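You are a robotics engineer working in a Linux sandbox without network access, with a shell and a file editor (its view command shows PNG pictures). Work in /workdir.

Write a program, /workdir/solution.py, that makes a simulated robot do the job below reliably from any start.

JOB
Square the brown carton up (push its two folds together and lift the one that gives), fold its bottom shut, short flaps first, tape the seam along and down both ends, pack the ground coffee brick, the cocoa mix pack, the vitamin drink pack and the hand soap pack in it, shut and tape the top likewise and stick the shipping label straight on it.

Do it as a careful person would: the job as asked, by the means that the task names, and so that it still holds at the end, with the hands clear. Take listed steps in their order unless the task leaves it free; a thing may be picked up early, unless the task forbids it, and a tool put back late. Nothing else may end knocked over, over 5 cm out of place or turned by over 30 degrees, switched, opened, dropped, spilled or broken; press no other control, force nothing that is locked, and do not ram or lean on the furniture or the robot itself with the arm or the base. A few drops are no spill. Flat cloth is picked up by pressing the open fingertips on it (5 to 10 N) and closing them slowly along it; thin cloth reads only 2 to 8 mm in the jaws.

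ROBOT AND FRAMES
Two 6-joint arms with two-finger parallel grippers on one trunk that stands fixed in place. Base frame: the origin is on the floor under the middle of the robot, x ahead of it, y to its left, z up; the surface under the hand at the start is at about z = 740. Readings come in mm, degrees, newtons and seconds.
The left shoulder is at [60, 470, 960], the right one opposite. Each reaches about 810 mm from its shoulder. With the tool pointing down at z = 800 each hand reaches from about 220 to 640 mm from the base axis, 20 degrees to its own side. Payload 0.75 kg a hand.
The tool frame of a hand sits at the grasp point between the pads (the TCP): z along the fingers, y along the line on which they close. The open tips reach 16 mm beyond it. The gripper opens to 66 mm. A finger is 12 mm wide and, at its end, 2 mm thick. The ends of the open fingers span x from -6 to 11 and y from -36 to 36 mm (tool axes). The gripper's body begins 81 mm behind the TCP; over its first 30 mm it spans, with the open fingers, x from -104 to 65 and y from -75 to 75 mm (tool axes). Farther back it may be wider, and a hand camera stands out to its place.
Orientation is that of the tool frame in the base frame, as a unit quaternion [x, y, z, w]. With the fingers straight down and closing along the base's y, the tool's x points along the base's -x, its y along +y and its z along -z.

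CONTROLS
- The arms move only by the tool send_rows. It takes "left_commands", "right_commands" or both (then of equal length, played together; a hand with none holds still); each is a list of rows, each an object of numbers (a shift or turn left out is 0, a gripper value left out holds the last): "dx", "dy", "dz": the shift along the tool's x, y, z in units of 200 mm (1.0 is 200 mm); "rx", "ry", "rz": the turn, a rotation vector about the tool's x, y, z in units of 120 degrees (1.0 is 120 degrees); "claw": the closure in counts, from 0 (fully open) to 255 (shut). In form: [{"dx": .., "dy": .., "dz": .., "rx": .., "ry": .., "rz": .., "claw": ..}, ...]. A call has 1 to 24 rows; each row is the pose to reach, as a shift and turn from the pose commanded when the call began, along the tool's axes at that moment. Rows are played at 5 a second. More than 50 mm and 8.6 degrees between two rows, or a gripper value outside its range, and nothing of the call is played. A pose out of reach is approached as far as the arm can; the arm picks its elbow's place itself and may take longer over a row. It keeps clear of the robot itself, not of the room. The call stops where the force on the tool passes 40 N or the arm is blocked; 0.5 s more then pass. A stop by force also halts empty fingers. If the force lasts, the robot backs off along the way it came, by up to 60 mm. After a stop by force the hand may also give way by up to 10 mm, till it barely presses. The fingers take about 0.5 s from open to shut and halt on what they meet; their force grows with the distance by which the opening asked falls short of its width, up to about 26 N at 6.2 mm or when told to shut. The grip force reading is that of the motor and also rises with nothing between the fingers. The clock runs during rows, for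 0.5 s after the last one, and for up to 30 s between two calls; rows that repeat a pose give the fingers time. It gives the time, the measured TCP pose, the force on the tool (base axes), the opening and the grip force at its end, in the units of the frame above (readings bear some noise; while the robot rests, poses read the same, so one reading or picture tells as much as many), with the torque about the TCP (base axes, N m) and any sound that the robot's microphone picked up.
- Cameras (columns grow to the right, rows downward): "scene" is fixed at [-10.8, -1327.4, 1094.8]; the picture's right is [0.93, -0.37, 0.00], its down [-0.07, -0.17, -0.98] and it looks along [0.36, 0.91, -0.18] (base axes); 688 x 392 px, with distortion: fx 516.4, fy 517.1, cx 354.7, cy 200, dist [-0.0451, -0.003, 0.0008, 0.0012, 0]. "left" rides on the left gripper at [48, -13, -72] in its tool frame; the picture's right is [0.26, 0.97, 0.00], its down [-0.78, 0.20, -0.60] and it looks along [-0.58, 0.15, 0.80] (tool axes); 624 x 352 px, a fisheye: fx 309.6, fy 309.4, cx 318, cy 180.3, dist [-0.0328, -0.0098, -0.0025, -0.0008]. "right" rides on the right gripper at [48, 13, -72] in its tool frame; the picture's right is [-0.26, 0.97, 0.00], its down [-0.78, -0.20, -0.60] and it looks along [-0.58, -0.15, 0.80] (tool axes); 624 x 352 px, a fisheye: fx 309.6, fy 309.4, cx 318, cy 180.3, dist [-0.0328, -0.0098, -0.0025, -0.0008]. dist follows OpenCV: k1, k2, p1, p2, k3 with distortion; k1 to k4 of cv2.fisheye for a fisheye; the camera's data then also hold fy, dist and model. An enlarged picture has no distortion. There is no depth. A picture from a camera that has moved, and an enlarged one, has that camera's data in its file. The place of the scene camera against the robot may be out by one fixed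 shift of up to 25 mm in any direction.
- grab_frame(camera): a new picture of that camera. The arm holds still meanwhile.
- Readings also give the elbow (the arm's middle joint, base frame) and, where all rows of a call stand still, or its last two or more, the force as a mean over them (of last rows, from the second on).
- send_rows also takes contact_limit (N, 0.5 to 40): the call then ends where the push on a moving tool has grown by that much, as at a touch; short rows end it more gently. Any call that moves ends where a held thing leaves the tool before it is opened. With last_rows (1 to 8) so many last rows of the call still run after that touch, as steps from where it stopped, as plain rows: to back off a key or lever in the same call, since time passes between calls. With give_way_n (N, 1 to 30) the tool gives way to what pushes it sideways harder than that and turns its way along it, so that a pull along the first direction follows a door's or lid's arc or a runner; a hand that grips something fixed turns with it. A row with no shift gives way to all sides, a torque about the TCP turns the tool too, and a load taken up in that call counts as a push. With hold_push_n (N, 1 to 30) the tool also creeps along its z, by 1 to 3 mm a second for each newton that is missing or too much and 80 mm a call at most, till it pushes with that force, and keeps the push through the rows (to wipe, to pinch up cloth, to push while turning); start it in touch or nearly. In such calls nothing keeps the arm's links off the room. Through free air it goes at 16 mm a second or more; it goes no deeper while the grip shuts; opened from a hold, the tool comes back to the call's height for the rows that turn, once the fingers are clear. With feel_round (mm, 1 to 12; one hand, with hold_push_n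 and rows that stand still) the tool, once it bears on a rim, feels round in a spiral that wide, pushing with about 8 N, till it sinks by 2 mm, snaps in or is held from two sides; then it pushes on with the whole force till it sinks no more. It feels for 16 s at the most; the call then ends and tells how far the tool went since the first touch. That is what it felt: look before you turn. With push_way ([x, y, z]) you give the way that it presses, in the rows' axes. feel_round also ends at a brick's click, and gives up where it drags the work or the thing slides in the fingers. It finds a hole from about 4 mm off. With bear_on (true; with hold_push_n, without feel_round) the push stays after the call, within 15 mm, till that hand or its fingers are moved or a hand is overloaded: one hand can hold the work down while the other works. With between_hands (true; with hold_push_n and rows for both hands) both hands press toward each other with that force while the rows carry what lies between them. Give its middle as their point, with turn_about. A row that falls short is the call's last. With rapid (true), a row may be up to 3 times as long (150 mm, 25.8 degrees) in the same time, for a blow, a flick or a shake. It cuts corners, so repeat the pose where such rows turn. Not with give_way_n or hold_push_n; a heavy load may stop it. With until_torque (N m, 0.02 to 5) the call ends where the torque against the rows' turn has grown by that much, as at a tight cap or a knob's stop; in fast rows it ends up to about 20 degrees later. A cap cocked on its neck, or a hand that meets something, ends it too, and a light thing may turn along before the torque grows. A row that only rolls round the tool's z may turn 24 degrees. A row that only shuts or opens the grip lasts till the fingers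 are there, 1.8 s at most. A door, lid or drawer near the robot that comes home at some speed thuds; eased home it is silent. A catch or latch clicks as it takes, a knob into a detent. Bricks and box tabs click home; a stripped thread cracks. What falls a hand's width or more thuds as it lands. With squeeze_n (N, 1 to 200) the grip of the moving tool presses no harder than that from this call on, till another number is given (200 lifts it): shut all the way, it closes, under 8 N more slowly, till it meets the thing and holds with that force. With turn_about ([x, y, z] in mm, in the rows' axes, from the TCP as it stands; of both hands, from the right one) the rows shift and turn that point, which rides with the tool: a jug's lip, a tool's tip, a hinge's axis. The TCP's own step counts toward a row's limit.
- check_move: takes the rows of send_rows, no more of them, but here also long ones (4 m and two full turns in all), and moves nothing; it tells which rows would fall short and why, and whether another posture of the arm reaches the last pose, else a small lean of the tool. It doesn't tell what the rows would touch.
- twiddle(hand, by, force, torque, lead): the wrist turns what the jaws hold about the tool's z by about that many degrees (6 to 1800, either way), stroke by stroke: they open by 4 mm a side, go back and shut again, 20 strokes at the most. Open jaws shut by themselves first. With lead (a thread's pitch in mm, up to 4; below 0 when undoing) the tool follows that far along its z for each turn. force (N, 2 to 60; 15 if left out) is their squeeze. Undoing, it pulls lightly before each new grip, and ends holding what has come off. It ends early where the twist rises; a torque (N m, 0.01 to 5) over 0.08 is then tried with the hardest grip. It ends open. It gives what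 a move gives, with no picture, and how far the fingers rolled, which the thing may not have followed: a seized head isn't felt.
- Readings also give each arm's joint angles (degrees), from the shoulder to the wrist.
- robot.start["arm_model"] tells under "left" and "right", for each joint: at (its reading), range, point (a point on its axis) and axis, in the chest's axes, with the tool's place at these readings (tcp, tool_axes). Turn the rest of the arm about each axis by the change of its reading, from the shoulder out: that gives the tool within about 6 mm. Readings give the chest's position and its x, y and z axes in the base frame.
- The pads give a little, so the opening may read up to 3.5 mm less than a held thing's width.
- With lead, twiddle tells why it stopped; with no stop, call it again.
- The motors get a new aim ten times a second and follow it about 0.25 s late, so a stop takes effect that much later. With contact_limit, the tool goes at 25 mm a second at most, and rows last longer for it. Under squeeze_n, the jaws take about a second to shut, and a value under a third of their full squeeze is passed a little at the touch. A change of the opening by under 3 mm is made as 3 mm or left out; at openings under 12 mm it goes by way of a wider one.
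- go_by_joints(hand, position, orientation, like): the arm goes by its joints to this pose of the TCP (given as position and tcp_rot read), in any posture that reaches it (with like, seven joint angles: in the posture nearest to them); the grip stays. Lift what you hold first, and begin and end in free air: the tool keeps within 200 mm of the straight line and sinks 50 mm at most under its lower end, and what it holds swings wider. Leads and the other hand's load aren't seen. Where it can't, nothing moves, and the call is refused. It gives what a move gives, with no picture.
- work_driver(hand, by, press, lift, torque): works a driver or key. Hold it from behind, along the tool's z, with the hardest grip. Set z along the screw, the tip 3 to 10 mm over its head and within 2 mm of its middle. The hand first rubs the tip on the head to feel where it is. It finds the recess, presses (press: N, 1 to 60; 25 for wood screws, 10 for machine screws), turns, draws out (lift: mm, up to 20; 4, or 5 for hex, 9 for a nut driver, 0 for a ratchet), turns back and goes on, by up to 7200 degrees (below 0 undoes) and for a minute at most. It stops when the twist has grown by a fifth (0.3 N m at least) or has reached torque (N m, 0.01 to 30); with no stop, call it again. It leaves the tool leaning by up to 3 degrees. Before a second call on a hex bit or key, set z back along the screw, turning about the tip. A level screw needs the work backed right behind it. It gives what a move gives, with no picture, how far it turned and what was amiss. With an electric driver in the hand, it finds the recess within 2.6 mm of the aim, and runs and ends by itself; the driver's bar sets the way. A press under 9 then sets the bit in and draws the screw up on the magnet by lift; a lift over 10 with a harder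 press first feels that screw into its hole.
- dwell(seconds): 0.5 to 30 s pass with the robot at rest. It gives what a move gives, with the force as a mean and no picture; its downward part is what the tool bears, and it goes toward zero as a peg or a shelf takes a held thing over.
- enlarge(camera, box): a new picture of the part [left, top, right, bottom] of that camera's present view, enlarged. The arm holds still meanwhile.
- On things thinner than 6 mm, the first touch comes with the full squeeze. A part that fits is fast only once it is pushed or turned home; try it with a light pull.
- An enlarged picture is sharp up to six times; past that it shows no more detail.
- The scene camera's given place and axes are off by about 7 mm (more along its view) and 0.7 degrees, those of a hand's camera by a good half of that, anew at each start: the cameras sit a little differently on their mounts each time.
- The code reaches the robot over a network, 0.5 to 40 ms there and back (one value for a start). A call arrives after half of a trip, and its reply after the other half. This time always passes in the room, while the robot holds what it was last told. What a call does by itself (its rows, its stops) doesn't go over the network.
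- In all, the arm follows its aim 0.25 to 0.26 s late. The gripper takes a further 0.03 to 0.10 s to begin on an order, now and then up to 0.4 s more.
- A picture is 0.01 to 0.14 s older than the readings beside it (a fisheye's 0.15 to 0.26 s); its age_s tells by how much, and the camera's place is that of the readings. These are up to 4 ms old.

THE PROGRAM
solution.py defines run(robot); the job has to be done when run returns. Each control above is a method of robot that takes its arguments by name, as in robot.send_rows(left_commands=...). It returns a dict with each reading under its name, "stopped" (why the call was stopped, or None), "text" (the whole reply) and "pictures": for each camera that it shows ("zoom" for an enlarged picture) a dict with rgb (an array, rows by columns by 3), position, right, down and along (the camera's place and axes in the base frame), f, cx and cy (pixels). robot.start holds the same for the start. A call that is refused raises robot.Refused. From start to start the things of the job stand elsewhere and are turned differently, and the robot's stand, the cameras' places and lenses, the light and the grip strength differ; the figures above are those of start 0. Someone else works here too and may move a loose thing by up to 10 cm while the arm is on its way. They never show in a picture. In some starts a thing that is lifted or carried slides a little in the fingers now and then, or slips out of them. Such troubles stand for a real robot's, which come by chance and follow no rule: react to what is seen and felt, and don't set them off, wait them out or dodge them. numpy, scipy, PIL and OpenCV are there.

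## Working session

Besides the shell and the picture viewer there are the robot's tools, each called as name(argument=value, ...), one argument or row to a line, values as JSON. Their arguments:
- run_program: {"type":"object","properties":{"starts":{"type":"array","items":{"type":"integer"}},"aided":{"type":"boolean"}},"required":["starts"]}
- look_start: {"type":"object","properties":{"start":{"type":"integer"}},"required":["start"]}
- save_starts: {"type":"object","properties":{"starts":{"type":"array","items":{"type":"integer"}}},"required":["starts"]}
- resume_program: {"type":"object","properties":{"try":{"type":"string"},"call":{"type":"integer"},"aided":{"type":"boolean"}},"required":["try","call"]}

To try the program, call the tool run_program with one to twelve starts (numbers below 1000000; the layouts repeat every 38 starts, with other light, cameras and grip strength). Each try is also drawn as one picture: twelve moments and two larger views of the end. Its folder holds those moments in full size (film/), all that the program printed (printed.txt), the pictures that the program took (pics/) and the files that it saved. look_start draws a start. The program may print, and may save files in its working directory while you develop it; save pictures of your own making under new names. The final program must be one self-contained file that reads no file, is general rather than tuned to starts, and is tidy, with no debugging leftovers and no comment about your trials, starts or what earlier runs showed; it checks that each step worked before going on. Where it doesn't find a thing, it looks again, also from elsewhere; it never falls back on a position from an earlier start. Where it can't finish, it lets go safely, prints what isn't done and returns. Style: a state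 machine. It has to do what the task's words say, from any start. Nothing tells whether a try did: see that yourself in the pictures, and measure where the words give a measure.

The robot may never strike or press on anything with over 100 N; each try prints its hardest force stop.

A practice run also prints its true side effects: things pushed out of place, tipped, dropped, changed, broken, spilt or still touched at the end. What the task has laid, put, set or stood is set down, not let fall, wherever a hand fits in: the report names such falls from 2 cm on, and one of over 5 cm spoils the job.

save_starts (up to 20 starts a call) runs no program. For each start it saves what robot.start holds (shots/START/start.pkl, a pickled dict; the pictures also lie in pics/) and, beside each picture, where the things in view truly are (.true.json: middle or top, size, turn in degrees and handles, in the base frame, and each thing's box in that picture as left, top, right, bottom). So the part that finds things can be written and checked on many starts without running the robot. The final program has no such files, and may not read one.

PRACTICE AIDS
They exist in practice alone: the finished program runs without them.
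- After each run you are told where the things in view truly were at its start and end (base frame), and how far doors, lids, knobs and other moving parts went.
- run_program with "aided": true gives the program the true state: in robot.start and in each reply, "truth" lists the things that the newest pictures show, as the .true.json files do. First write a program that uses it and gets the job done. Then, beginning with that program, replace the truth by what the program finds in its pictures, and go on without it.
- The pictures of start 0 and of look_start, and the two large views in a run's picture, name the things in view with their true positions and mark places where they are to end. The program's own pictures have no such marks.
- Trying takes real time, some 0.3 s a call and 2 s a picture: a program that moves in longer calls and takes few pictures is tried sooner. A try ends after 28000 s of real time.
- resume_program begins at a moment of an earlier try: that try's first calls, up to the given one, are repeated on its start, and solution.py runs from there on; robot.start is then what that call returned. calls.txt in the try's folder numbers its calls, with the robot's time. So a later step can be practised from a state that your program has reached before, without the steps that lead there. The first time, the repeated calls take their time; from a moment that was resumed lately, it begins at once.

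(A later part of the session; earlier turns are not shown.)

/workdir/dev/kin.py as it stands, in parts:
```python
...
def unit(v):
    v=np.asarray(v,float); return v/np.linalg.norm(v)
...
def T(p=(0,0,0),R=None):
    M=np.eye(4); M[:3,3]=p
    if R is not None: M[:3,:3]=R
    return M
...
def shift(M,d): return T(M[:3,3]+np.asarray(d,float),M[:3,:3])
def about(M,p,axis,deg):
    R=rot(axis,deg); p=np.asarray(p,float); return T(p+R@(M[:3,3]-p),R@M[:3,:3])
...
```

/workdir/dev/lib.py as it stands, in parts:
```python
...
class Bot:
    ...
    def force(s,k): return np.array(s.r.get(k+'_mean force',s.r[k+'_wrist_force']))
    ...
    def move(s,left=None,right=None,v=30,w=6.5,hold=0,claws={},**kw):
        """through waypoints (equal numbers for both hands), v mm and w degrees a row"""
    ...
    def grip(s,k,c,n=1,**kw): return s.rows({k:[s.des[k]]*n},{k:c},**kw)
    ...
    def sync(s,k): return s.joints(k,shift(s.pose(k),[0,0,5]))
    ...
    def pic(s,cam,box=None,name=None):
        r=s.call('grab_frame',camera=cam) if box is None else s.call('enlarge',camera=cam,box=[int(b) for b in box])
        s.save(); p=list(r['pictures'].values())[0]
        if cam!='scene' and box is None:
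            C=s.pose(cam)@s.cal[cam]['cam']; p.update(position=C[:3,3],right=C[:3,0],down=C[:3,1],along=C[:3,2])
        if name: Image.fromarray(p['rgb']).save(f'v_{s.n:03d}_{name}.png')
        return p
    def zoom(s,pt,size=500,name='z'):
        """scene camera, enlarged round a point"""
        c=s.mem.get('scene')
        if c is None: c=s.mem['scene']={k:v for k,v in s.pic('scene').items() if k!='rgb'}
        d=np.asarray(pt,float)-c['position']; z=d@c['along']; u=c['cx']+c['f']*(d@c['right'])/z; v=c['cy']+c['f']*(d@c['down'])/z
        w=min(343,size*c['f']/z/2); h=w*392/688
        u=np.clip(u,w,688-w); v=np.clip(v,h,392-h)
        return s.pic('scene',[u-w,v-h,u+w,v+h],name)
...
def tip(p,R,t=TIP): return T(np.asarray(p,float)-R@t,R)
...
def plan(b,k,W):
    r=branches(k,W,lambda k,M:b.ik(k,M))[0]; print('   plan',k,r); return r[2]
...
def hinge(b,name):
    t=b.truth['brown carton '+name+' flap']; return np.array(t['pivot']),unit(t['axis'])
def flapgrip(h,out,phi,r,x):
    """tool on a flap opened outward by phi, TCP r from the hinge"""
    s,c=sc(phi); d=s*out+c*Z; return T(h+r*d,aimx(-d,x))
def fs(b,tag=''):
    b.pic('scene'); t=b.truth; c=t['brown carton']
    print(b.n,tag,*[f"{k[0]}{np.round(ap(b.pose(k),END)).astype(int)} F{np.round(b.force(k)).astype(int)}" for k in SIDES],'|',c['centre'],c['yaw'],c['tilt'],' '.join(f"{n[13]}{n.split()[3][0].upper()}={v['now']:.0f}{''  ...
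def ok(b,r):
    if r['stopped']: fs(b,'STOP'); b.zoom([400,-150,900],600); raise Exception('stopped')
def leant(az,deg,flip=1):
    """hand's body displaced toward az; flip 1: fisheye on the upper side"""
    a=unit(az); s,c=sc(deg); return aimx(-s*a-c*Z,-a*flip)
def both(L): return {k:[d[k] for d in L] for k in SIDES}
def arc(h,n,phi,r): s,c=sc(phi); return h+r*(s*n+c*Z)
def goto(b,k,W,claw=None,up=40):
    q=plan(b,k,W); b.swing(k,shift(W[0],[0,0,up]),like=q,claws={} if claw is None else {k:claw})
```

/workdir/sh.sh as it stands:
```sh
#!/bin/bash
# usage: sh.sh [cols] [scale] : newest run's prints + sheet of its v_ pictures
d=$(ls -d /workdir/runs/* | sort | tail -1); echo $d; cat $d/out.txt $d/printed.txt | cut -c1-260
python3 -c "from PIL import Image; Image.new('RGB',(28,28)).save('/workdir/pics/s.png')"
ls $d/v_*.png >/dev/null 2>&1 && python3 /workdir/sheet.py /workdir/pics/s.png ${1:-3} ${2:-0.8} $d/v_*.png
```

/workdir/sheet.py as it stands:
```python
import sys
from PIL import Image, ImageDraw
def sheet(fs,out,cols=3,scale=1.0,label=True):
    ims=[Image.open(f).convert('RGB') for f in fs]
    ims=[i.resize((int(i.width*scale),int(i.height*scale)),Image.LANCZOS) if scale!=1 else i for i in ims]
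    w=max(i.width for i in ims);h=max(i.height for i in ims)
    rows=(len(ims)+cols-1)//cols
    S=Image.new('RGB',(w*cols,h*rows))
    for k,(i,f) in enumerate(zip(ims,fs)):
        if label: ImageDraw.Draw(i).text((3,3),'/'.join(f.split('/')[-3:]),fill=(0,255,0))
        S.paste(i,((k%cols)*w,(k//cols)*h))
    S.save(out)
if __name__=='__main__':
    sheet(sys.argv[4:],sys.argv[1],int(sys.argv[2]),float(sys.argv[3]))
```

View /workdir/pics/s.png

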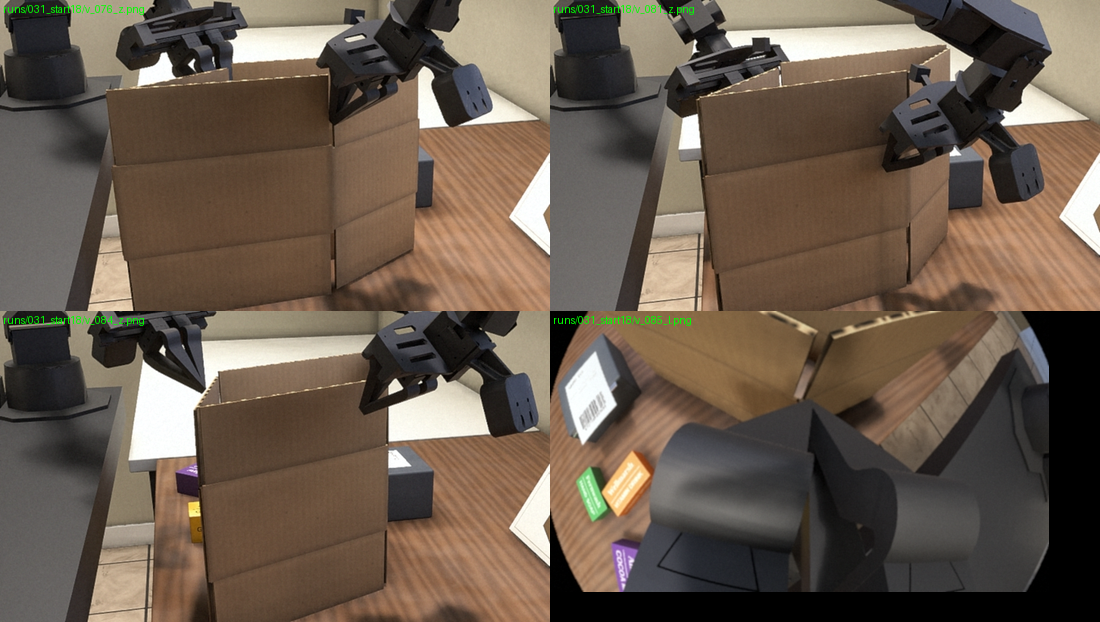

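```bash
cd /workdir
cat > dev/exp.py <<'E'
from lib import *
def run(robot):
    b=Bot(robot,cal=18,resume=('030_start18',74)); b.verb=160; k='right'
    h,a=hinge(b,'back bottom'); h=h+[10,0,0]; out=np.cross(Z,a); out*=-np.sign(out[1]); x=np.sign(b.des[k][0,0])*X
    b.move(right=[flapgrip(h,out,p,56,x) for p in (15,30,45,60,68)],v=8); fs(b,'bent')
    b.move(right=flapgrip(h,out,42,56,x),v=8); b.grip(k,120); b.move(right=flapgrip(h,out,42,125,x)); fs(b,'released')
    for name,sg in (('left bottom',-1),('right bottom',1)):
        h,a=hinge(b,name); n=X*sg
        def G(phi,r=55): return flapgrip(h,n,phi,r,Y)
        A=T(G(0,60)[:3,3],G(22)[:3,:3]); F=np.array([0,-33*np.sign(G(0)[:3,1]@n),16])
        def P(phi,r,l): return tip(arc(h,n,phi,r)+2*arc(0,n,phi-90,1),G(l)[:3,:3],F)
        W=[A@T([0,0,-55]),A,G(22),G(45),P(45,42,45),P(50,44,10),P(70,46,0),P(90,46,0),P(118,46,0)]
        goto(b,k,W,0,0); ok(b,b.move(right=W[1],v=12)); fs(b,'enter')
        ok(b,b.move(right=W[2],v=5,claws={k:[50,100,150,200,255]})); ok(b,b.move(right=W[3],v=8,claws={k:255})); fs(b,'pinch'); b.zoom(h,600)
        ok(b,b.move(right=W[4],v=8,claws={k:[200,130,60,0]})); fs(b,'open')
        for i in range(5,9): ok(b,b.move(right=W[i],v=8)); fs(b,f'p{i}')
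        b.zoom(h,600)
        b.move(right=shift(W[8],[0,0,110]),v=15); fs(b,'off')
    b.pic(k,name='r'); b.zoom(h,600)
E
```

```text
(no output)
```

resume_program(
  try="030_start18",
  call=74,
  aided=true,
)

```text
start 18: the program ran to its end; ended at 102 s after 13 calls; force stops 0; side effects: wj carton left bottom is still touched; wj carton front bottom is still touched; picture: runs/032_start18/film.png
truly, at the start (base frame, mm): brown carton middle [420.0, -135.0, 742.0], turned -90.0 degrees; ground coffee brick middle [335.0, 60.0, 760.0], turned 0.0 degrees; brown carton inside top [375.0, -135.0, 818.0], turned -90.0 degrees; cocoa mix pack middle [321.0, 220.0, 758.0], turned 137.0 degrees; vitamin drink pack middle [428.0, 107.0, 755.0], turned -84.0 degrees; hand soap pack middle [451.0, 198.0, 755.0], turned 174.0 degrees; shipping label middle [545.0, 100.0, 815.0], turned -90.0 degrees; brown carton front bottom flap middle [331.0, -135.0, 742.0], turned to 0.0 degrees (shut 90.0, open 0.0); brown carton left bottom flap middle [335.0, -100.0, 748.0], turned to 0.0 degrees (shut 90.0, open 0.0); label feeder middle [571.0, 100.0, 777.0], turned -90.0 degrees; brown carton left wall middle [420.0, -100.0, 748.0], turned to 2.0 degrees (shut 90.0, open 0.0); brown carton back bottom flap middle [331.0, -285.0, 751.0], turned to 0.0 degrees (shut 90.0, open 0.0); brown carton back wall middle [420.0, -285.0, 751.0], turned to 178.0 degrees (shut 90.0, open 0.0); brown carton right bottom flap middle [335.0, -320.0, 744.0], turned to -0.0 degrees (shut 90.0, open 0.0); brown carton left top flap middle [505.0, -100.0, 748.0], turned to 0.0 degrees (shut 90.0, open 0.0); brown carton front top flap middle [509.0, -135.0,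 742.0], turned to 0.0 degrees (shut 90.0, open 0.0)
truly, at the end (base frame, mm): brown carton middle [397.0, -81.0, 871.0], turned 177.0 degrees; ground coffee brick middle [335.0, 60.0, 760.0], turned 0.0 degrees; brown carton inside top [391.0, -157.0, 916.0], turned 177.0 degrees; vitamin drink pack middle [419.0, 130.0, 755.0], turned -85.0 degrees; hand soap pack middle [451.0, 198.0, 755.0], turned 174.0 degrees; shipping label middle [545.0, 100.0, 815.0], turned -90.0 degrees; brown carton left bottom flap middle [487.0, -162.0, 960.0], turned to 2.9 degrees (shut 90.0, open 0.0); brown carton front bottom flap middle [395.0, -54.0, 949.0], turned to -43.3 degrees (shut 90.0, open 0.0); brown carton left wall middle [493.0, -163.0, 876.0], turned to 81.0 degrees (shut 90.0, open 0.0); brown carton back bottom flap middle [361.0, -228.0, 960.0], turned to 3.8 degrees (shut 90.0, open 0.0); brown carton right bottom flap middle [266.0, -149.0, 951.0], turned to -0.0 degrees (shut 90.0, open 0.0); brown carton back wall middle [365.0, -232.0, 871.0], turned to 99.1 degrees (shut 90.0, open 0.0); brown carton left top flap middle [496.0, -164.0, 791.0], turned to 0.0 degrees (shut 90.0, open 0.0); brown carton front top flap middle [401.0, -82.0, 782.0], turned to -0.6 degrees (shut 90.0, open 0.0); brown carton right wall middle [270.0, -150.0, 866.0], turned to 80.9 degrees (shut 90.0, open 0.0); brown carton back top flap middle [369.0, -232.0, 782.0], turned to 0.9 degrees (shut 90.0, open 0.0)
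truly, parts that move: brown carton front bottom flap turns from 90 (shut) to 0 (open) degrees: 0 at the start, -75.3 to 0 on the way, -43.3 at the end; brown carton left bottom flap turns from 90 (shut) to 0 (open) degrees: 0 at the start, -1.2 to 2.9 on the way, 2.9 at the end; brown carton left wall turns from 90 (shut) to 0 (open) degrees: 2 at the start, 2 to 87.3 on the way, 81 at the end; brown carton back bottom flap turns from 90 (shut) to 0 (open) degrees: 0 at the start, -64.4 to 3.8 on the way, 3.8 at the end; brown carton back wall turns from 90 (shut) to 0 (open) degrees: 178 at the start, 92.7 to 178 on the way, 99.1 at the end; brown carton right bottom flap turns from 90 (shut) to 0 (open) degrees: -0 at the start, -0 to -0 on the way, -0 at the end; brown carton left top flap turns from 90 (shut) to 0 (open) degrees: 0 at the start, 0 to 0 on the way, 0 at the end; brown carton front top flap turns from 90 (shut) to 0 (open) degrees: 0 at the start, -0.9 to 0.4 on the way, -0.6 at the end
```

```bash
cd /workdir; ./sh.sh 3 0.7
```

```text
/workdir/runs/032_start18
76 bent l[405 -47 945] F[-3  1  2] r[ 403 -258  931] F[0 2 1] | [404.0, -74.0, 867.0] 180.0 90 bB=-64 bT=0 fB=-43 fT=0 lB=0 lT=0? lW=86 rB=-0 rT=-0?
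80 released l[405 -47 944] F[-3  2  4] r[ 404 -297  997] F[-1  1 -3] | [404.0, -75.0, 866.0] 180.0 89 bB=-30 bT=-0? fB=-41 fT=-1 lB=0 lT=0 lW=87 rB=-0 rT=-0?
   plan right (-1, 8, array([ 40,  26,  62, -11,  79, 131]), array([ 38,  32,  71,   3,  80, 128]))
83 enter l[405 -47 945] F[-2  2  3] r[ 520 -152  954] F[3 2 2] | [405.0, -74.0, 866.0] 180.0 89 bB=4 bT=-0? fB=-41 fT=-0 lB=-1 lT=0 lW=87 rB=-0 rT=-0?
86 pinch l[396 -54 949] F[-8  3  6] r[ 499 -163  958] F[16  2 13] | [397.0, -81.0, 871.0] 177.0 90 bB=4 bT=1 fB=-43 fT=-1 lB=3 lT=0 lW=81 rB=-0 rT=-0?
Traceback (most recent call last):
  File "solution.py", line 6, in run
    try: exp.run(robot)
         ~~~~~~~^^^^^^^
  File "/workdir/dev/exp.py", line 15, in run
    ok(b,b.move(right=W[4],v=8,claws={k:[200,130,60,0]})); fs(b,'open')
         ~~~~~~^^^^^^^^^^^^^^^^^^^^^^^^^^^^^^^^^^^^^^^^^
  File "/workdir/dev/lib.py", line 98, in move
    return s.rows(paths,claws,**kw)
           ~~~~~~^^^^^^^^^^^^^^^^^^
  File "/workdir/dev/lib.py", line 58, in rows
    if margin(q)<1.5: raise Exception(f'limit {k} {q}')
                      ^^^^^^^^^^^^^^^^^^^^^^^^^^^^^^^^^
Exception: limit right [ 48.9  18.2 100.7 -50.1  45.5 174.2]
```

View /workdir/pics/s.png

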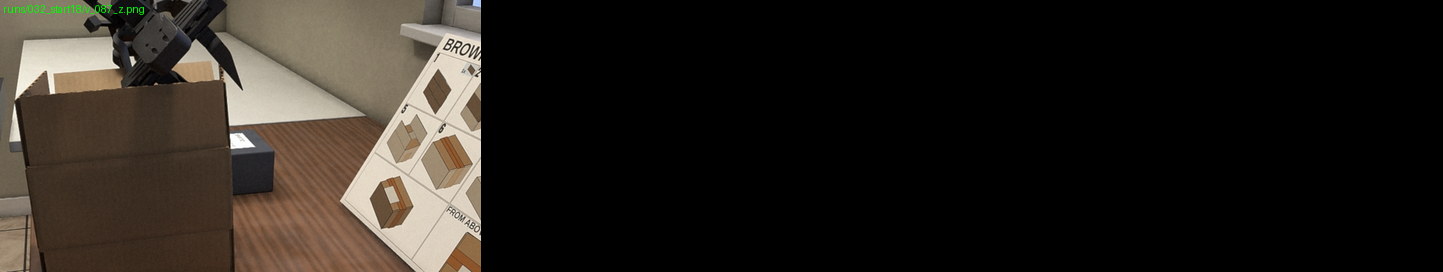

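```bash
cd /workdir
sed -i 's/F{np.round(b.force(k)).astype(int)}" for k in SIDES\],.|.,c\[.centre.\]/F{np.round(b.force(k)).astype(int)} w{b.width(k):.0f}" for k in SIDES],"|",c["centre"]/' dev/lib.py
cat > dev/exp.py <<'E'
from lib import *
def run(robot):
    b=Bot(robot,cal=18,resume=('030_start18',78)); b.verb=160; k='right'
    for name,sg in (('left bottom',-1),('right bottom',1)):
        h,a=hinge(b,name); n=unit(np.cross(a,Z)); n*=np.sign(n[0])*sg; ax=np.cross(Z,n); side=ax*np.sign(ax[1]); h=h+15*side
        G0=T(h+56*Z,leant(-side,15,-1))
        def G(phi): return about(G0,h,ax,phi)
        F=np.array([0,-33*np.sign(G0[:3,1]@n),16])
        def P(phi,r,l): return tip(arc(h,n,phi,r)+2*arc(0,n,phi-90,1),G(l)[:3,:3],F)
        A=T(G0[:3,3],G(8)[:3,:3])
        W=[A@T([0,0,-48]),A,G0,G(15),G(30),G(45),P(45,42,45),P(50,44,10),P(70,46,0),P(90,46,0),P(118,46,0)]
        plan(b,k,W); ok(b,b.move(right=W[0],claws={k:0})); ok(b,b.move(right=W[1:3],v=12)); b.grip(k,255); fs(b,'grip')
        for i in (3,4,5): ok(b,b.move(right=W[i],v=8)); fs(b,f'pinch{i}')
        b.zoom(h,600)
        ok(b,b.move(right=W[6],v=8,claws={k:[200,130,60,0]})); fs(b,'open')
        for i in range(7,11): ok(b,b.move(right=W[i],v=8)); fs(b,f'p{i}')
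        b.zoom(h,600)
        b.move(right=shift(W[10],[0,0,110]),v=15); fs(b,'off')
    b.pic(k,name='r'); b.zoom(h,600)
E
```

```text
(no output)
```

resume_program(
  try="030_start18",
  call=78,
  aided=true,
)

```text
start 18: the program ran to its end; ended at 126 s after 50 calls; force stops 0; side effects: wj carton front bottom is still touched; picture: runs/033_start18/film.png
truly, at the start (base frame, mm): brown carton middle [420.0, -135.0, 742.0], turned -90.0 degrees; ground coffee brick middle [335.0, 60.0, 760.0], turned 0.0 degrees; brown carton inside top [375.0, -135.0, 818.0], turned -90.0 degrees; cocoa mix pack middle [321.0, 220.0, 758.0], turned 137.0 degrees; vitamin drink pack middle [428.0, 107.0, 755.0], turned -84.0 degrees; hand soap pack middle [451.0, 198.0, 755.0], turned 174.0 degrees; shipping label middle [545.0, 100.0, 815.0], turned -90.0 degrees; brown carton front bottom flap middle [331.0, -135.0, 742.0], turned to 0.0 degrees (shut 90.0, open 0.0); brown carton left bottom flap middle [335.0, -100.0, 748.0], turned to 0.0 degrees (shut 90.0, open 0.0); label feeder middle [571.0, 100.0, 777.0], turned -90.0 degrees; brown carton left wall middle [420.0, -100.0, 748.0], turned to 2.0 degrees (shut 90.0, open 0.0); brown carton back bottom flap middle [331.0, -285.0, 751.0], turned to 0.0 degrees (shut 90.0, open 0.0); brown carton back wall middle [420.0, -285.0, 751.0], turned to 178.0 degrees (shut 90.0, open 0.0); brown carton right bottom flap middle [335.0, -320.0, 744.0], turned to -0.0 degrees (shut 90.0, open 0.0); brown carton left top flap middle [505.0, -100.0, 748.0], turned to 0.0 degrees (shut 90.0, open 0.0); brown carton front top flap middle [509.0, -135.0, 742.0], turned to 0.0 degrees (shut 90.0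, open 0.0)
truly, at the end (base frame, mm): brown carton middle [403.0, -75.0, 866.0], turned 179.0 degrees; ground coffee brick middle [335.0, 60.0, 760.0], turned 0.0 degrees; brown carton inside top [402.0, -152.0, 911.0], turned 179.0 degrees; cocoa mix pack middle [321.0, 220.0, 758.0], turned 137.0 degrees; vitamin drink pack middle [419.0, 130.0, 755.0], turned -85.0 degrees; hand soap pack middle [451.0, 198.0, 755.0], turned 174.0 degrees; shipping label middle [545.0, 100.0, 815.0], turned -90.0 degrees; brown carton front bottom flap middle [403.0, -50.0, 945.0], turned to -42.5 degrees (shut 90.0, open 0.0); brown carton right bottom flap middle [321.0, -152.0, 928.0], turned to 66.7 degrees (shut 90.0, open 0.0); brown carton back bottom flap middle [394.0, -230.0, 955.0], turned to -1.2 degrees (shut 90.0, open 0.0); brown carton left bottom flap middle [489.0, -153.0, 945.0], turned to 34.2 degrees (shut 90.0, open 0.0); brown carton right wall middle [286.0, -150.0, 866.0], turned to 87.4 degrees (shut 90.0, open 0.0); brown carton back wall middle [394.0, -229.0, 867.0], turned to 92.6 degrees (shut 90.0, open 0.0); brown carton left wall middle [510.0, -154.0, 866.0], turned to 87.4 degrees (shut 90.0, open 0.0); brown carton front top flap middle [403.0, -75.0, 778.0], turned to -0.3 degrees (shut 90.0, open 0.0); brown carton left top flap middle [510.0, -154.0, 782.0], turned to -0.0 degrees (shut 90.0, open 0.0)
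truly, parts that move: brown carton front bottom flap turns from 90 (shut) to 0 (open) degrees: 0 at the start, -75.3 to 0 on the way, -42.5 at the end; brown carton left bottom flap turns from 90 (shut) to 0 (open) degrees: 0 at the start, -1.1 to 66.4 on the way, 34.2 at the end; brown carton left wall turns from 90 (shut) to 0 (open) degrees: 2 at the start, 2 to 87.4 on the way, 87.4 at the end; brown carton back bottom flap turns from 90 (shut) to 0 (open) degrees: 0 at the start, -11.9 to 0 on the way, -1.2 at the end; brown carton back wall turns from 90 (shut) to 0 (open) degrees: 178 at the start, 92.6 to 178 on the way, 92.6 at the end; brown carton right bottom flap turns from 90 (shut) to 0 (open) degrees: -0 at the start, -0 to 128.4 on the way, 66.7 at the end; brown carton left top flap turns from 90 (shut) to 0 (open) degrees: 0 at the start, 0 to 0 on the way, -0 at the end; brown carton front top flap turns from 90 (shut) to 0 (open) degrees: 0 at the start, -0.9 to 2.3 on the way, -0.3 at the end
```

```bash
cd /workdir; ./sh.sh 3 0.7
```

```text
/workdir/runs/033_start18
   plan right (29, 12, array([ 32,  32,  53,  11,  83, -54]), array([ 35,  28,  79,  16,  66, -54]))
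82 grip l[408 -46 946] F[-2  3  3] w2 r[ 516 -129  949] F[-8 -4 -1] w2 | [408.0, -72.0, 866.0] 180.0 90 bB=-0 bT=0? fB=-41 fT=-1 lB=-1 lT=0 lW=85 rB=-0 rT=-0?
84 pinch3 l[409 -45 946] F[-3  3  4] w2 r[ 507 -129  948] F[7 3 2] w2 | [408.0, -72.0, 866.0] 180.0 90 bB=-0 bT=0? fB=-42 fT=-0 lB=13 lT=0 lW=85 rB=-0 rT=-0?
86 pinch4 l[409 -45 945] F[-2  3  4] w2 r[ 498 -128  945] F[4 1 2] w2 | [408.0, -71.0, 866.0] 180.0 90 bB=-0 bT=0? fB=-42 fT=0 lB=28 lT=0 lW=84 rB=-0 rT=-0?
88 pinch5 l[409 -45 945] F[-1  2  4] w2 r[ 489 -127  939] F[5 4 1] w2 | [408.0, -72.0, 866.0] 180.0 90 bB=-0 bT=0 fB=-42 fT=0 lB=43 lT=0 lW=84 rB=-0 rT=-0?
91 open l[408 -47 946] F[-3  0  3] w2 r[ 465 -128  920] F[6 5 2] w66 | [407.0, -72.0, 866.0] 180.0 90 bB=-0 bT=0? fB=-42 fT=0 lB=38 lT=0 lW=82 rB=-0 rT=-0?
93 p7 l[407 -47 946] F[-2  1  4] w2 r[ 453 -127  939] F[-2 -3  1] w66 | [406.0, -73.0, 866.0] 180.0 90 bB=-0 bT=0? fB=-42 fT=-0 lB=31 lT=0 lW=76 rB=-0 rT=-0?
95 p8 l[407 -47 946] F[-1  1  3] w2 r[ 445 -125  939] F[ 0 -1  5] w66 | [406.0, -73.0, 866.0] 180.0 90 bB=-0 bT=0? fB=-42 fT=-0 lB=43 lT=0 lW=73 rB=-0 rT=-0?
97 p9 l[408 -47 946] F[-1  3  5] w2 r[ 442 -124  927] F[ 3  0 18] w66 | [406.0, -73.0, 866.0] 180.0 90 bB=-0 bT=0? fB=-42 fT=0 lB=66 lT=-0 lW=73 rB=-0 rT=-0?
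99 p10 l[409 -45 945] F[-4  7  7] w2 r[ 447 -121  924] F[-3 -3 32] w65 | [407.0, -71.0, 867.0] -180.0 90 bB=-0 bT=0? fB=-42 fT=2 lB=66 lT=-0 lW=73 rB=-0 rT=-0?
102 off l[406 -47 945] F[-3  2  2] w2 r[ 444 -128  995] F[ 0  0 -3] w66 | [405.0, -73.0, 866.0] 179.0 90 bB=-0 bT=-2? fB=-42 fT=0 lB=34 lT=-0 lW=70 rB=-0 rT=-0
   plan right (38, 5, array([ 48,   0, 100,  17,  72, -24]), array([ 42,  10, 107,  12,  52, -32]))
106 grip l[406 -47 945] F[-3  2  4] w2 r[ 275 -125  950] F[3 3 0] w2 | [405.0, -73.0, 866.0] 179.0 90 bB=-0 bT=0 fB=-42 fT=-0 lB=34 lT=-0? lW=71 rB=0 rT=-0
108 pinch3 l[406 -47 945] F[-1  2  4] w2 r[ 283 -128  950] F[-5 -3  0] w2 | [405.0, -73.0, 866.0] 179.0 90 bB=-2 bT=0 fB=-42 fT=0 lB=34 lT=-0? lW=71 rB=13 rT=-0
110 pinch4 l[407 -47 945] F[0 0 3] w2 r[ 292 -131  946] F[-6 -2 -1] w3 | [405.0, -73.0, 866.0] 179.0 90 bB=-7 bT=0 fB=-42 fT=0 lB=34 lT=-0? lW=72 rB=26 rT=-0
112 pinch5 l[407 -47 945] F[-2  2  4] w2 r[ 300 -133  943] F[-8 -3  2] w3 | [405.0, -73.0, 866.0] 179.0 90 bB=-12 bT=0 fB=-42 fT=0 lB=34 lT=-0? lW=72 rB=39 rT=-0
115 open l[407 -47 945] F[ 0 -1  3] w2 r[ 317 -141  928] F[-8  1 11] w66 | [405.0, -73.0, 866.0] 179.0 90 bB=-10 bT=0 fB=-42 fT=0 lB=34 lT=-0? lW=79 rB=30 rT=-0
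117 p7 l[407 -47 945] F[-1  1  3] w2 r[ 331 -148  937] F[1 4 3] w66 | [405.0, -73.0, 866.0] 180.0 90 bB=-2 bT=0 fB=-42 fT=-0 lB=34 lT=-0? lW=84 rB=28 rT=-0
119 p8 l[407 -47 945] F[ 0 -1  4] w2 r[ 340 -150  937] F[-1  5  8] w66 | [405.0, -73.0, 866.0] 180.0 90 bB=-2 bT=0 fB=-42 fT=-0 lB=34 lT=-0? lW=84 rB=42 rT=-0
121 p9 l[406 -47 945] F[-1  1  4] w2 r[ 348 -150  929] F[-2  0 18] w66 | [405.0, -73.0, 866.0] 180.0 90 bB=-6 bT=0? fB=-42 fT=-0 lB=34 lT=-0? lW=85 rB=64 rT=-0
123 p10 l[405 -49 945] F[-2 -3  2] w2 r[ 346 -150  899] F[5 6 9] w66 | [403.0, -75.0, 866.0] 179.0 90 bB=-5 bT=0 fB=-42 fT=-0 lB=34 lT=-0? lW=85? rB=127 rT=-0
126 off l[405 -49 945] F[-3  0  5] w2 r[ 345 -154  999] F[ 0  0 -2] w66 | [403.0, -75.0, 866.0] 179.0 90 bB=-1 bT=0? fB=-42 fT=-0 lB=34 lT=-0 lW=87 rB=67 rT=-0?
```

View /workdir/pics/s.png

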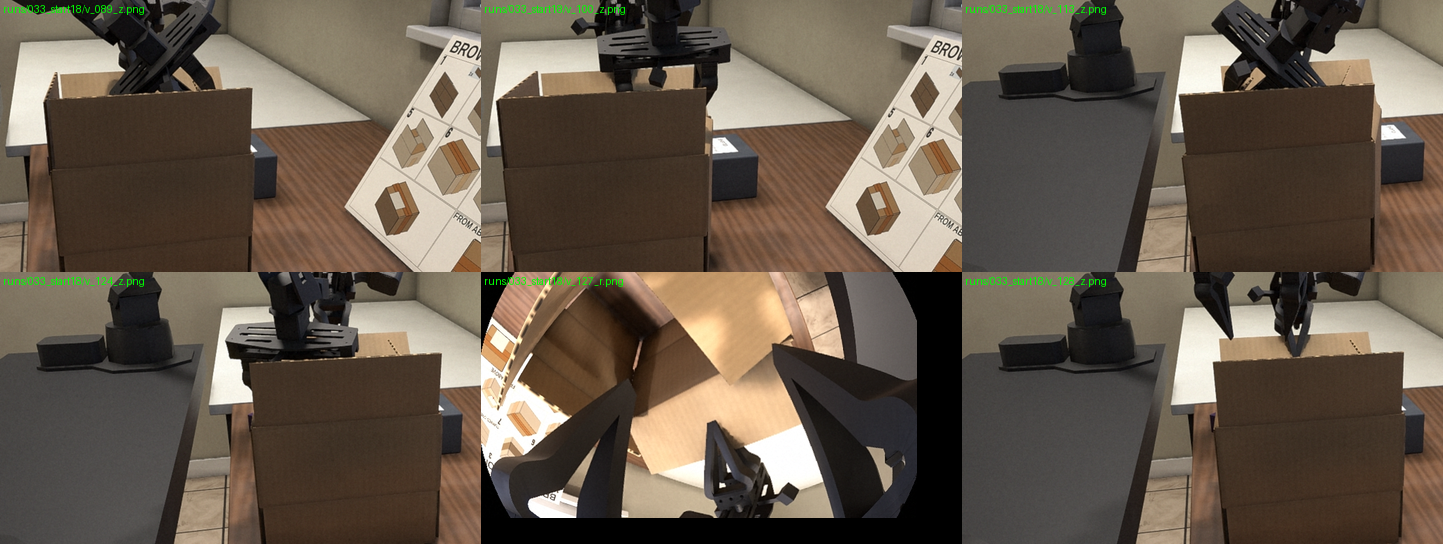

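```bash
cd /workdir
cat > dev/exp.py <<'E'
from lib import *
def run(robot):
    b=Bot(robot,cal=18,resume=('033_start18',126)); b.verb=160; k='right'
    h,a=hinge(b,'back bottom'); n=Y
    def P(phi,r=58,off=0): return tip(arc(h,n,phi,r)+(6+off)*arc(0,n,phi-90,1),leant(-Y,35,-1),END)
    W=[shift(P(0,off=25),[0,0,50]),P(0,off=25)]; plan(b,k,W+[P(90)])
    ok(b,b.move(right=W,claws={k:255}))
    for phi in (10,20,30,45,60,75,90):
        r=b.move(right=P(phi),v=6); fs(b,f'p{phi}')
        if phi in(30,60,90): b.zoom(h+[0,70,0],500)
        if r['stopped'] or np.linalg.norm(b.force(k))>25: break
    b.pic(k,name='r');b.pic('left',name='l')
E
```

```text
(no output)
```

resume_program(
  try="033_start18",
  call=126,
  aided=true,
)

```text
start 18: the program ran to its end; ended at 136 s after 15 calls; force stops 0; side effects: wj carton back bottom is still touched; wj carton front bottom is still touched; picture: runs/034_start18/film.png
truly, at the start (base frame, mm): brown carton middle [420.0, -135.0, 742.0], turned -90.0 degrees; ground coffee brick middle [335.0, 60.0, 760.0], turned 0.0 degrees; brown carton inside top [375.0, -135.0, 818.0], turned -90.0 degrees; cocoa mix pack middle [321.0, 220.0, 758.0], turned 137.0 degrees; vitamin drink pack middle [428.0, 107.0, 755.0], turned -84.0 degrees; hand soap pack middle [451.0, 198.0, 755.0], turned 174.0 degrees; shipping label middle [545.0, 100.0, 815.0], turned -90.0 degrees; brown carton front bottom flap middle [331.0, -135.0, 742.0], turned to 0.0 degrees (shut 90.0, open 0.0); brown carton left bottom flap middle [335.0, -100.0, 748.0], turned to 0.0 degrees (shut 90.0, open 0.0); label feeder middle [571.0, 100.0, 777.0], turned -90.0 degrees; brown carton left wall middle [420.0, -100.0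, 748.0], turned to 2.0 degrees (shut 90.0, open 0.0); brown carton back bottom flap middle [331.0, -285.0, 751.0], turned to 0.0 degrees (shut 90.0, open 0.0); brown carton back wall middle [420.0, -285.0, 751.0], turned to 178.0 degrees (shut 90.0, open 0.0); brown carton right bottom flap middle [335.0, -320.0, 744.0], turned to -0.0 degrees (shut 90.0, open 0.0); brown carton left top flap middle [505.0, -100.0, 748.0], turned to 0.0 degrees (shut 90.0, open 0.0); brown carton front top flap middle [509.0, -135.0, 742.0], turned to 0.0 degrees (shut 90.0, open 0.0)
truly, at the end (base frame, mm): brown carton middle [420.0, -62.0, 865.0], turned 180.0 degrees; ground coffee brick middle [335.0, 60.0, 760.0], turned 0.0 degrees; brown carton inside top [419.0, -130.0, 922.0], turned 180.0 degrees; cocoa mix pack middle [321.0, 220.0, 758.0], turned 137.0 degrees; vitamin drink pack middle [419.0, 130.0, 755.0], turned -85.0 degrees; hand soap pack middle [451.0, 198.0, 755.0], turned 174.0 degrees; shipping label middle [545.0, 100.0, 815.0], turned -90.0 degrees; brown carton front bottom flap middle [420.0, -32.0, 946.0], turned to -23.9 degrees (shut 90.0, open 0.0); brown carton back bottom flap middle [416.0, -195.0, 978.0], turned to 3.8 degrees (shut 90.0, open 0.0); brown carton back wall middle [416.0, -213.0, 891.0], turned to 91.3 degrees (shut 90.0, open 0.0); brown carton right bottom flap middle [341.0, -127.0, 939.0], turned to 66.7 degrees (shut 90.0, open 0.0); brown carton left bottom flap middle [508.0, -124.0, 955.0], turned to 34.2 degrees (shut 90.0, open 0.0); brown carton right wall middle [306.0, -137.0, 878.0], turned to 88.7 degrees (shut 90.0, open 0.0); brown carton back top flap middle [415.0, -228.0, 804.0], turned to 0.6 degrees (shut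 90.0, open 0.0); brown carton left wall middle [529.0, -138.0, 878.0], turned to 88.7 degrees (shut 90.0, open 0.0); brown carton front top flap middle [420.0, -77.0, 777.0], turned to 0.2 degrees (shut 90.0, open 0.0)
truly, parts that move: brown carton front bottom flap turns from 90 (shut) to 0 (open) degrees: 0 at the start, -42.5 to 0 on the way, -23.9 at the end; brown carton left bottom flap turns from 90 (shut) to 0 (open) degrees: 0 at the start, -1.1 to 66.4 on the way, 34.2 at the end; brown carton left wall turns from 90 (shut) to 0 (open) degrees: 2 at the start, 2 to 88.7 on the way, 88.7 at the end; brown carton back bottom flap turns from 90 (shut) to 0 (open) degrees: 0 at the start, -11.9 to 3.8 on the way, 3.8 at the end; brown carton back wall turns from 90 (shut) to 0 (open) degrees: 178 at the start, 91.3 to 178 on the way, 91.3 at the end; brown carton right bottom flap turns from 90 (shut) to 0 (open) degrees: -0 at the start, -0 to 128.4 on the way, 66.7 at the end; brown carton left top flap turns from 90 (shut) to 0 (open) degrees: 0 at the start, 0 to 0 on the way, -0 at the end; brown carton front top flap turns from 90 (shut) to 0 (open) degrees: 0 at the start, -5.9 to 2.3 on the way, 0.2 at the end
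```

```bash
cd /workdir; ./sh.sh 3 0.7
```

```text
/workdir/runs/034_start18
   plan right (49, 3, array([ 13,   0, 101,  39,  77, -86]), array([ 25,  12, 106,  44,  56, -87]))
129 p10 l[404 -49 945] F[-4  4  7] w2 r[ 398 -228  971] F[-4 -6  0] w0 | [403.0, -75.0, 866.0] 179.0 89 bB=4 bT=1 fB=-42 fT=-1 lB=34 lT=-0? lW=89 rB=67 rT=-0?
131 p20 l[408 -45 946] F[-4  8  9] w2 r[ 402 -223  970] F[ -4 -10   1] w0 | [407.0, -75.0, 866.0] 179.0 86 bB=4 bT=1 fB=-38 fT=-4 lB=34 lT=-0? lW=89 rB=67 rT=-0?
133 p30 l[412 -42 946] F[-4 14 11] w2 r[ 403 -217  966] F[ -4 -14   1] w0 | [411.0, -73.0, 866.0] 180.0 84 bB=4 bT=1 fB=-34 fT=-6 lB=34 lT=-0? lW=89 rB=67 rT=-0?
136 p45 l[417 -37 946] F[-4 18 12] w3 r[ 407 -211  960] F[ -4 -20   4] w0 | [416.0, -68.0, 866.0] 180.0 80 bB=4 bT=1 fB=-27 fT=-6 lB=34 lT=-0? lW=89 rB=67 rT=-0?
138 p60 l[421 -33 947] F[-4 24 14] w3 r[ 411 -206  949] F[  1 -25   9] w0 | [420.0, -62.0, 865.0] 180.0 80 bB=4 bT=1 fB=-24 fT=-0 lB=34 lT=-0? lW=89 rB=67 rT=-0?
```

View /workdir/pics/s.png

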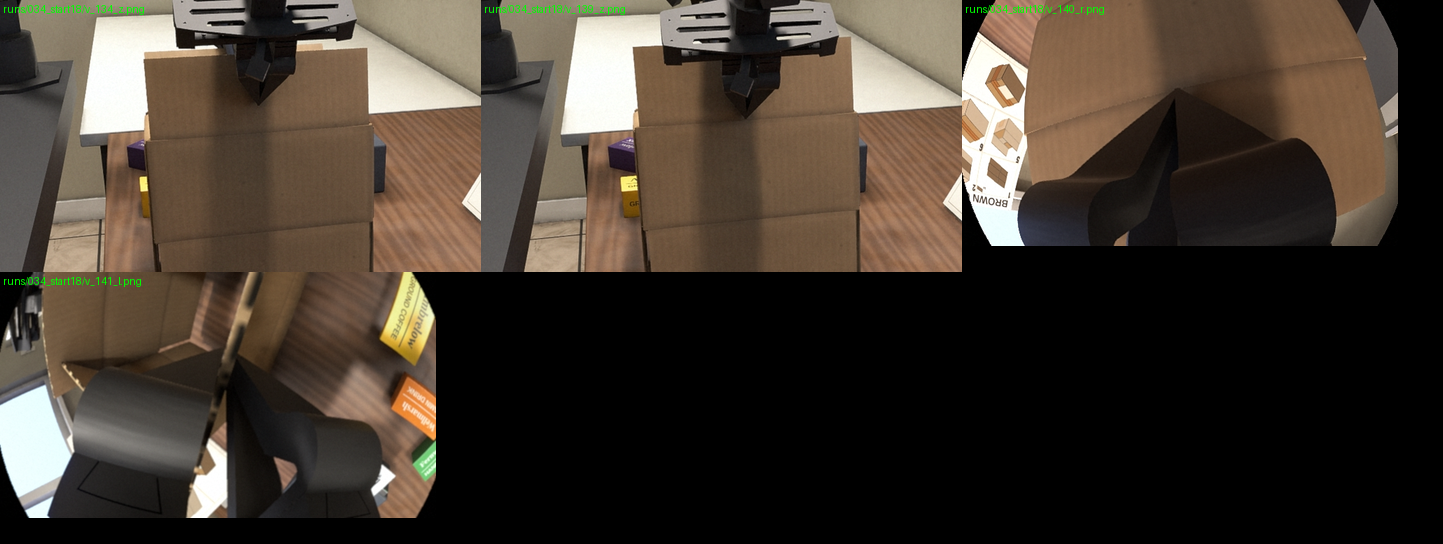

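```bash
cd /workdir
cat > dev/exp.py <<'E'
from lib import *
def run(robot):
    b=Bot(robot,cal=18,resume=('027_start18',61)); b.verb=160; k='right'; l='left'
    b.sync(l)
    D=shift(b.des[k],[-10,84,0]); b.move(right=[shift(b.des[k],[0,0,12]),shift(D,[0,0,12]),D],v=12); fs(b,'moved')
    h,a=hinge(b,'front bottom'); out=np.cross(Z,a); out*=np.sign(out[1]); ax=np.cross(Z,out)
    G0=T(h+56*Z,leant(-X,18,1))
    def G(phi): return about(G0,h,ax,phi)
    A=T(G0[:3,3],G(14)[:3,:3])
    W=[A@T([0,0,-50]),A,G(14),G(40),G(60),G(80),G(60),G(38)]
    goto(b,l,W,60,0); b.move(left=W[1],v=12); b.move(left=W[2],v=4,claws={l:[110,160,210,255]}); b.grip(l,255); fs(b,'left grip')
    b.move(left=W[3:],v=10); b.grip(k,100); b.move(right=shift(b.des[k],[0,0,60])); fs(b,'left holds')
    for name,sg in (('right bottom',1),('left bottom',-1)):
        h,a=hinge(b,name); n=unit(np.cross(a,Z)); n*=np.sign(n[0])*sg; ax=np.cross(Z,n); side=ax*np.sign(ax[1]); h=h+18*side
        G0=T(h+60*Z,leant(-side,14,-1))
        def G(phi): return about(G0,h,ax,phi)
        F=np.array([0,-20*np.sign(G0[:3,1]@n),16])
        def P(s,z,l,y=0): return tip(h+s*n+z*Z-y*side,G(l)[:3,:3],F)
        A=T(G0[:3,3],G(10)[:3,:3])
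        W=[A@T([0,0,-42]),A,G0,G(25),G(50),P(34,29,50),P(37,14,40,2),P(43,2,25,4),P(42,-14,10,5),P(33,-31,0,4)]
        plan(b,k,W); ok(b,b.move(right=W[0],claws={k:60})); ok(b,b.move(right=W[1:3],v=12)); b.grip(k,255)
        ok(b,b.move(right=W[3:5],v=8)); fs(b,'pinch')
        b.push[k]=[(-6*Z,F)]
        ok(b,b.move(right=W[5:8],v=7,claws={k:[200,150,100]})); fs(b,'flat')
        b.push[k]=[(-10*Z,F)]
        ok(b,b.move(right=W[8:],v=7,hold=1)); fs(b,'deep'); b.push[k]=[]
        b.move(right=shift(W[-1],[0,0,110]),v=15); fs(b,'off')
    b.move(right=shift(b.des[k],[-30,-190,20]),claws={k:255}); b.zoom(h,600)
E
```

```text
(no output)
```

resume_program(
  try="027_start18",
  call=61,
  aided=true,
)

```text
start 18: the program ran to its end; ended at 88 s after 9 calls; force stops 0; side effects: wj carton back bottom is still touched; wj carton front bottom is still touched; picture: runs/035_start18/film.png
truly, at the start (base frame, mm): brown carton middle [420.0, -135.0, 742.0], turned -90.0 degrees; ground coffee brick middle [335.0, 60.0, 760.0], turned 0.0 degrees; brown carton inside top [375.0, -135.0, 818.0], turned -90.0 degrees; cocoa mix pack middle [321.0, 220.0, 758.0], turned 137.0 degrees; vitamin drink pack middle [428.0, 107.0, 755.0], turned -84.0 degrees; hand soap pack middle [451.0, 198.0, 755.0], turned 174.0 degrees; shipping label middle [545.0, 100.0, 815.0], turned -90.0 degrees; brown carton front bottom flap middle [331.0, -135.0, 742.0], turned to 0.0 degrees (shut 90.0, open 0.0); brown carton left bottom flap middle [335.0, -100.0, 748.0], turned to 0.0 degrees (shut 90.0, open 0.0); label feeder middle [571.0, 100.0, 777.0], turned -90.0 degrees; brown carton left wall middle [420.0, -100.0, 748.0], turned to 2.0 degrees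 (shut 90.0, open 0.0); brown carton back bottom flap middle [331.0, -285.0, 751.0], turned to 0.0 degrees (shut 90.0, open 0.0); brown carton back wall middle [420.0, -285.0, 751.0], turned to 178.0 degrees (shut 90.0, open 0.0); brown carton right bottom flap middle [335.0, -320.0, 744.0], turned to -0.0 degrees (shut 90.0, open 0.0); brown carton left top flap middle [505.0, -100.0, 748.0], turned to 0.0 degrees (shut 90.0, open 0.0); brown carton front top flap middle [509.0, -135.0, 742.0], turned to 0.0 degrees (shut 90.0, open 0.0)
truly, at the end (base frame, mm): brown carton middle [399.0, 15.0, 868.0], turned 180.0 degrees; brown carton inside top [400.0, -61.0, 913.0], turned 180.0 degrees; cocoa mix pack middle [321.0, 220.0, 758.0], turned 137.0 degrees; shipping label middle [545.0, 100.0, 815.0], turned -90.0 degrees; brown carton front bottom flap middle [401.0, 22.0, 956.0], turned to -10.3 degrees (shut 90.0, open 0.0); brown carton back bottom flap middle [382.0, -137.0, 958.0], turned to -0.3 degrees (shut 90.0, open 0.0); brown carton back wall middle [380.0, -137.0, 869.0], turned to 96.9 degrees (shut 90.0, open 0.0); brown carton left bottom flap middle [503.0, -62.0, 952.0], turned to 0.0 degrees (shut 90.0, open 0.0); brown carton right bottom flap middle [279.0, -59.0, 956.0], turned to -0.0 degrees (shut 90.0, open 0.0); brown carton left wall middle [502.0, -62.0, 867.0], turned to 83.1 degrees (shut 90.0, open 0.0); brown carton right wall middle [278.0, -60.0, 871.0], turned to 83.1 degrees (shut 90.0, open 0.0); brown carton front top flap middle [398.0, 14.0, 779.0], turned to 1.5 degrees (shut 90.0, open 0.0); brown carton back top flap middle [379.0, -137.0, 780.0], turned to 0.1 degrees (shut 90.0, open 0.0); brown carton left top flap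 middle [500.0, -63.0, 782.0], turned to 0.0 degrees (shut 90.0, open 0.0); brown carton right top flap middle [277.0, -60.0, 786.0], turned to -0.0 degrees (shut 90.0, open 0.0); label feeder middle [571.0, 100.0, 777.0], turned -90.0 degrees
truly, parts that move: brown carton front bottom flap turns from 90 (shut) to 0 (open) degrees: 0 at the start, -10.3 to 0.6 on the way, -10.3 at the end; brown carton left bottom flap turns from 90 (shut) to 0 (open) degrees: 0 at the start, 0 to 0 on the way, 0 at the end; brown carton left wall turns from 90 (shut) to 0 (open) degrees: 2 at the start, 2 to 83.5 on the way, 83.1 at the end; brown carton back bottom flap turns from 90 (shut) to 0 (open) degrees: 0 at the start, -1.8 to 0.2 on the way, -0.3 at the end; brown carton back wall turns from 90 (shut) to 0 (open) degrees: 178 at the start, 96.5 to 178 on the way, 96.9 at the end; brown carton right bottom flap turns from 90 (shut) to 0 (open) degrees: -0 at the start, -0 to -0 on the way, -0 at the end; brown carton left top flap turns from 90 (shut) to 0 (open) degrees: 0 at the start, 0 to 0 on the way, 0 at the end; brown carton front top flap turns from 90 (shut) to 0 (open) degrees: 0 at the start, 0 to 1.6 on the way, 1.5 at the end
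```

```bash
cd /workdir; ./sh.sh 3 0.7
```

```text
/workdir/runs/035_start18
64 moved l[415 174 979] F[-4  2 -1] w0 r[ 391 -138  956] F[1 0 2] w2 | [400.0, 13.0, 869.0] 180.0 89 bB=-1 bT=0 fB=0 fT=1 lB=0 lT=0 lW=83 rB=-0 rT=-0
   plan left (-73, 19, array([  56,   24,   67,   -6,   68, -119]), array([  47,   15,   98,   24,   27, -141]))
70 left grip l[405  20 947] F[ 4 -9  0] w3 r[ 389 -137  952] F[0 1 2] w2 | [399.0, 15.0, 868.0] 180.0 90 bB=-0 bT=0 fB=-10 fT=2 lB=0 lT=0 lW=83 rB=-0 rT=-0
Traceback (most recent call last):
  File "solution.py", line 6, in run
    try: exp.run(robot)
         ~~~~~~~^^^^^^^
  File "/workdir/dev/exp.py", line 12, in run
    b.move(left=W[3:],v=10); b.grip(k,100); b.move(right=shift(b.des[k],[0,0,60])); fs(b,'left holds')
    ~~~~~~^^^^^^^^^^^^^^^^^
  File "/workdir/dev/lib.py", line 98, in move
    return s.rows(paths,claws,**kw)
           ~~~~~~^^^^^^^^^^^^^^^^^^
  File "/workdir/dev/lib.py", line 58, in rows
    if margin(q)<1.5: raise Exception(f'limit {k} {q}')
                      ^^^^^^^^^^^^^^^^^^^^^^^^^^^^^^^^^
Exception: limit left [  43.1   13.7  108.    69.4   19.5 -183.8]
```

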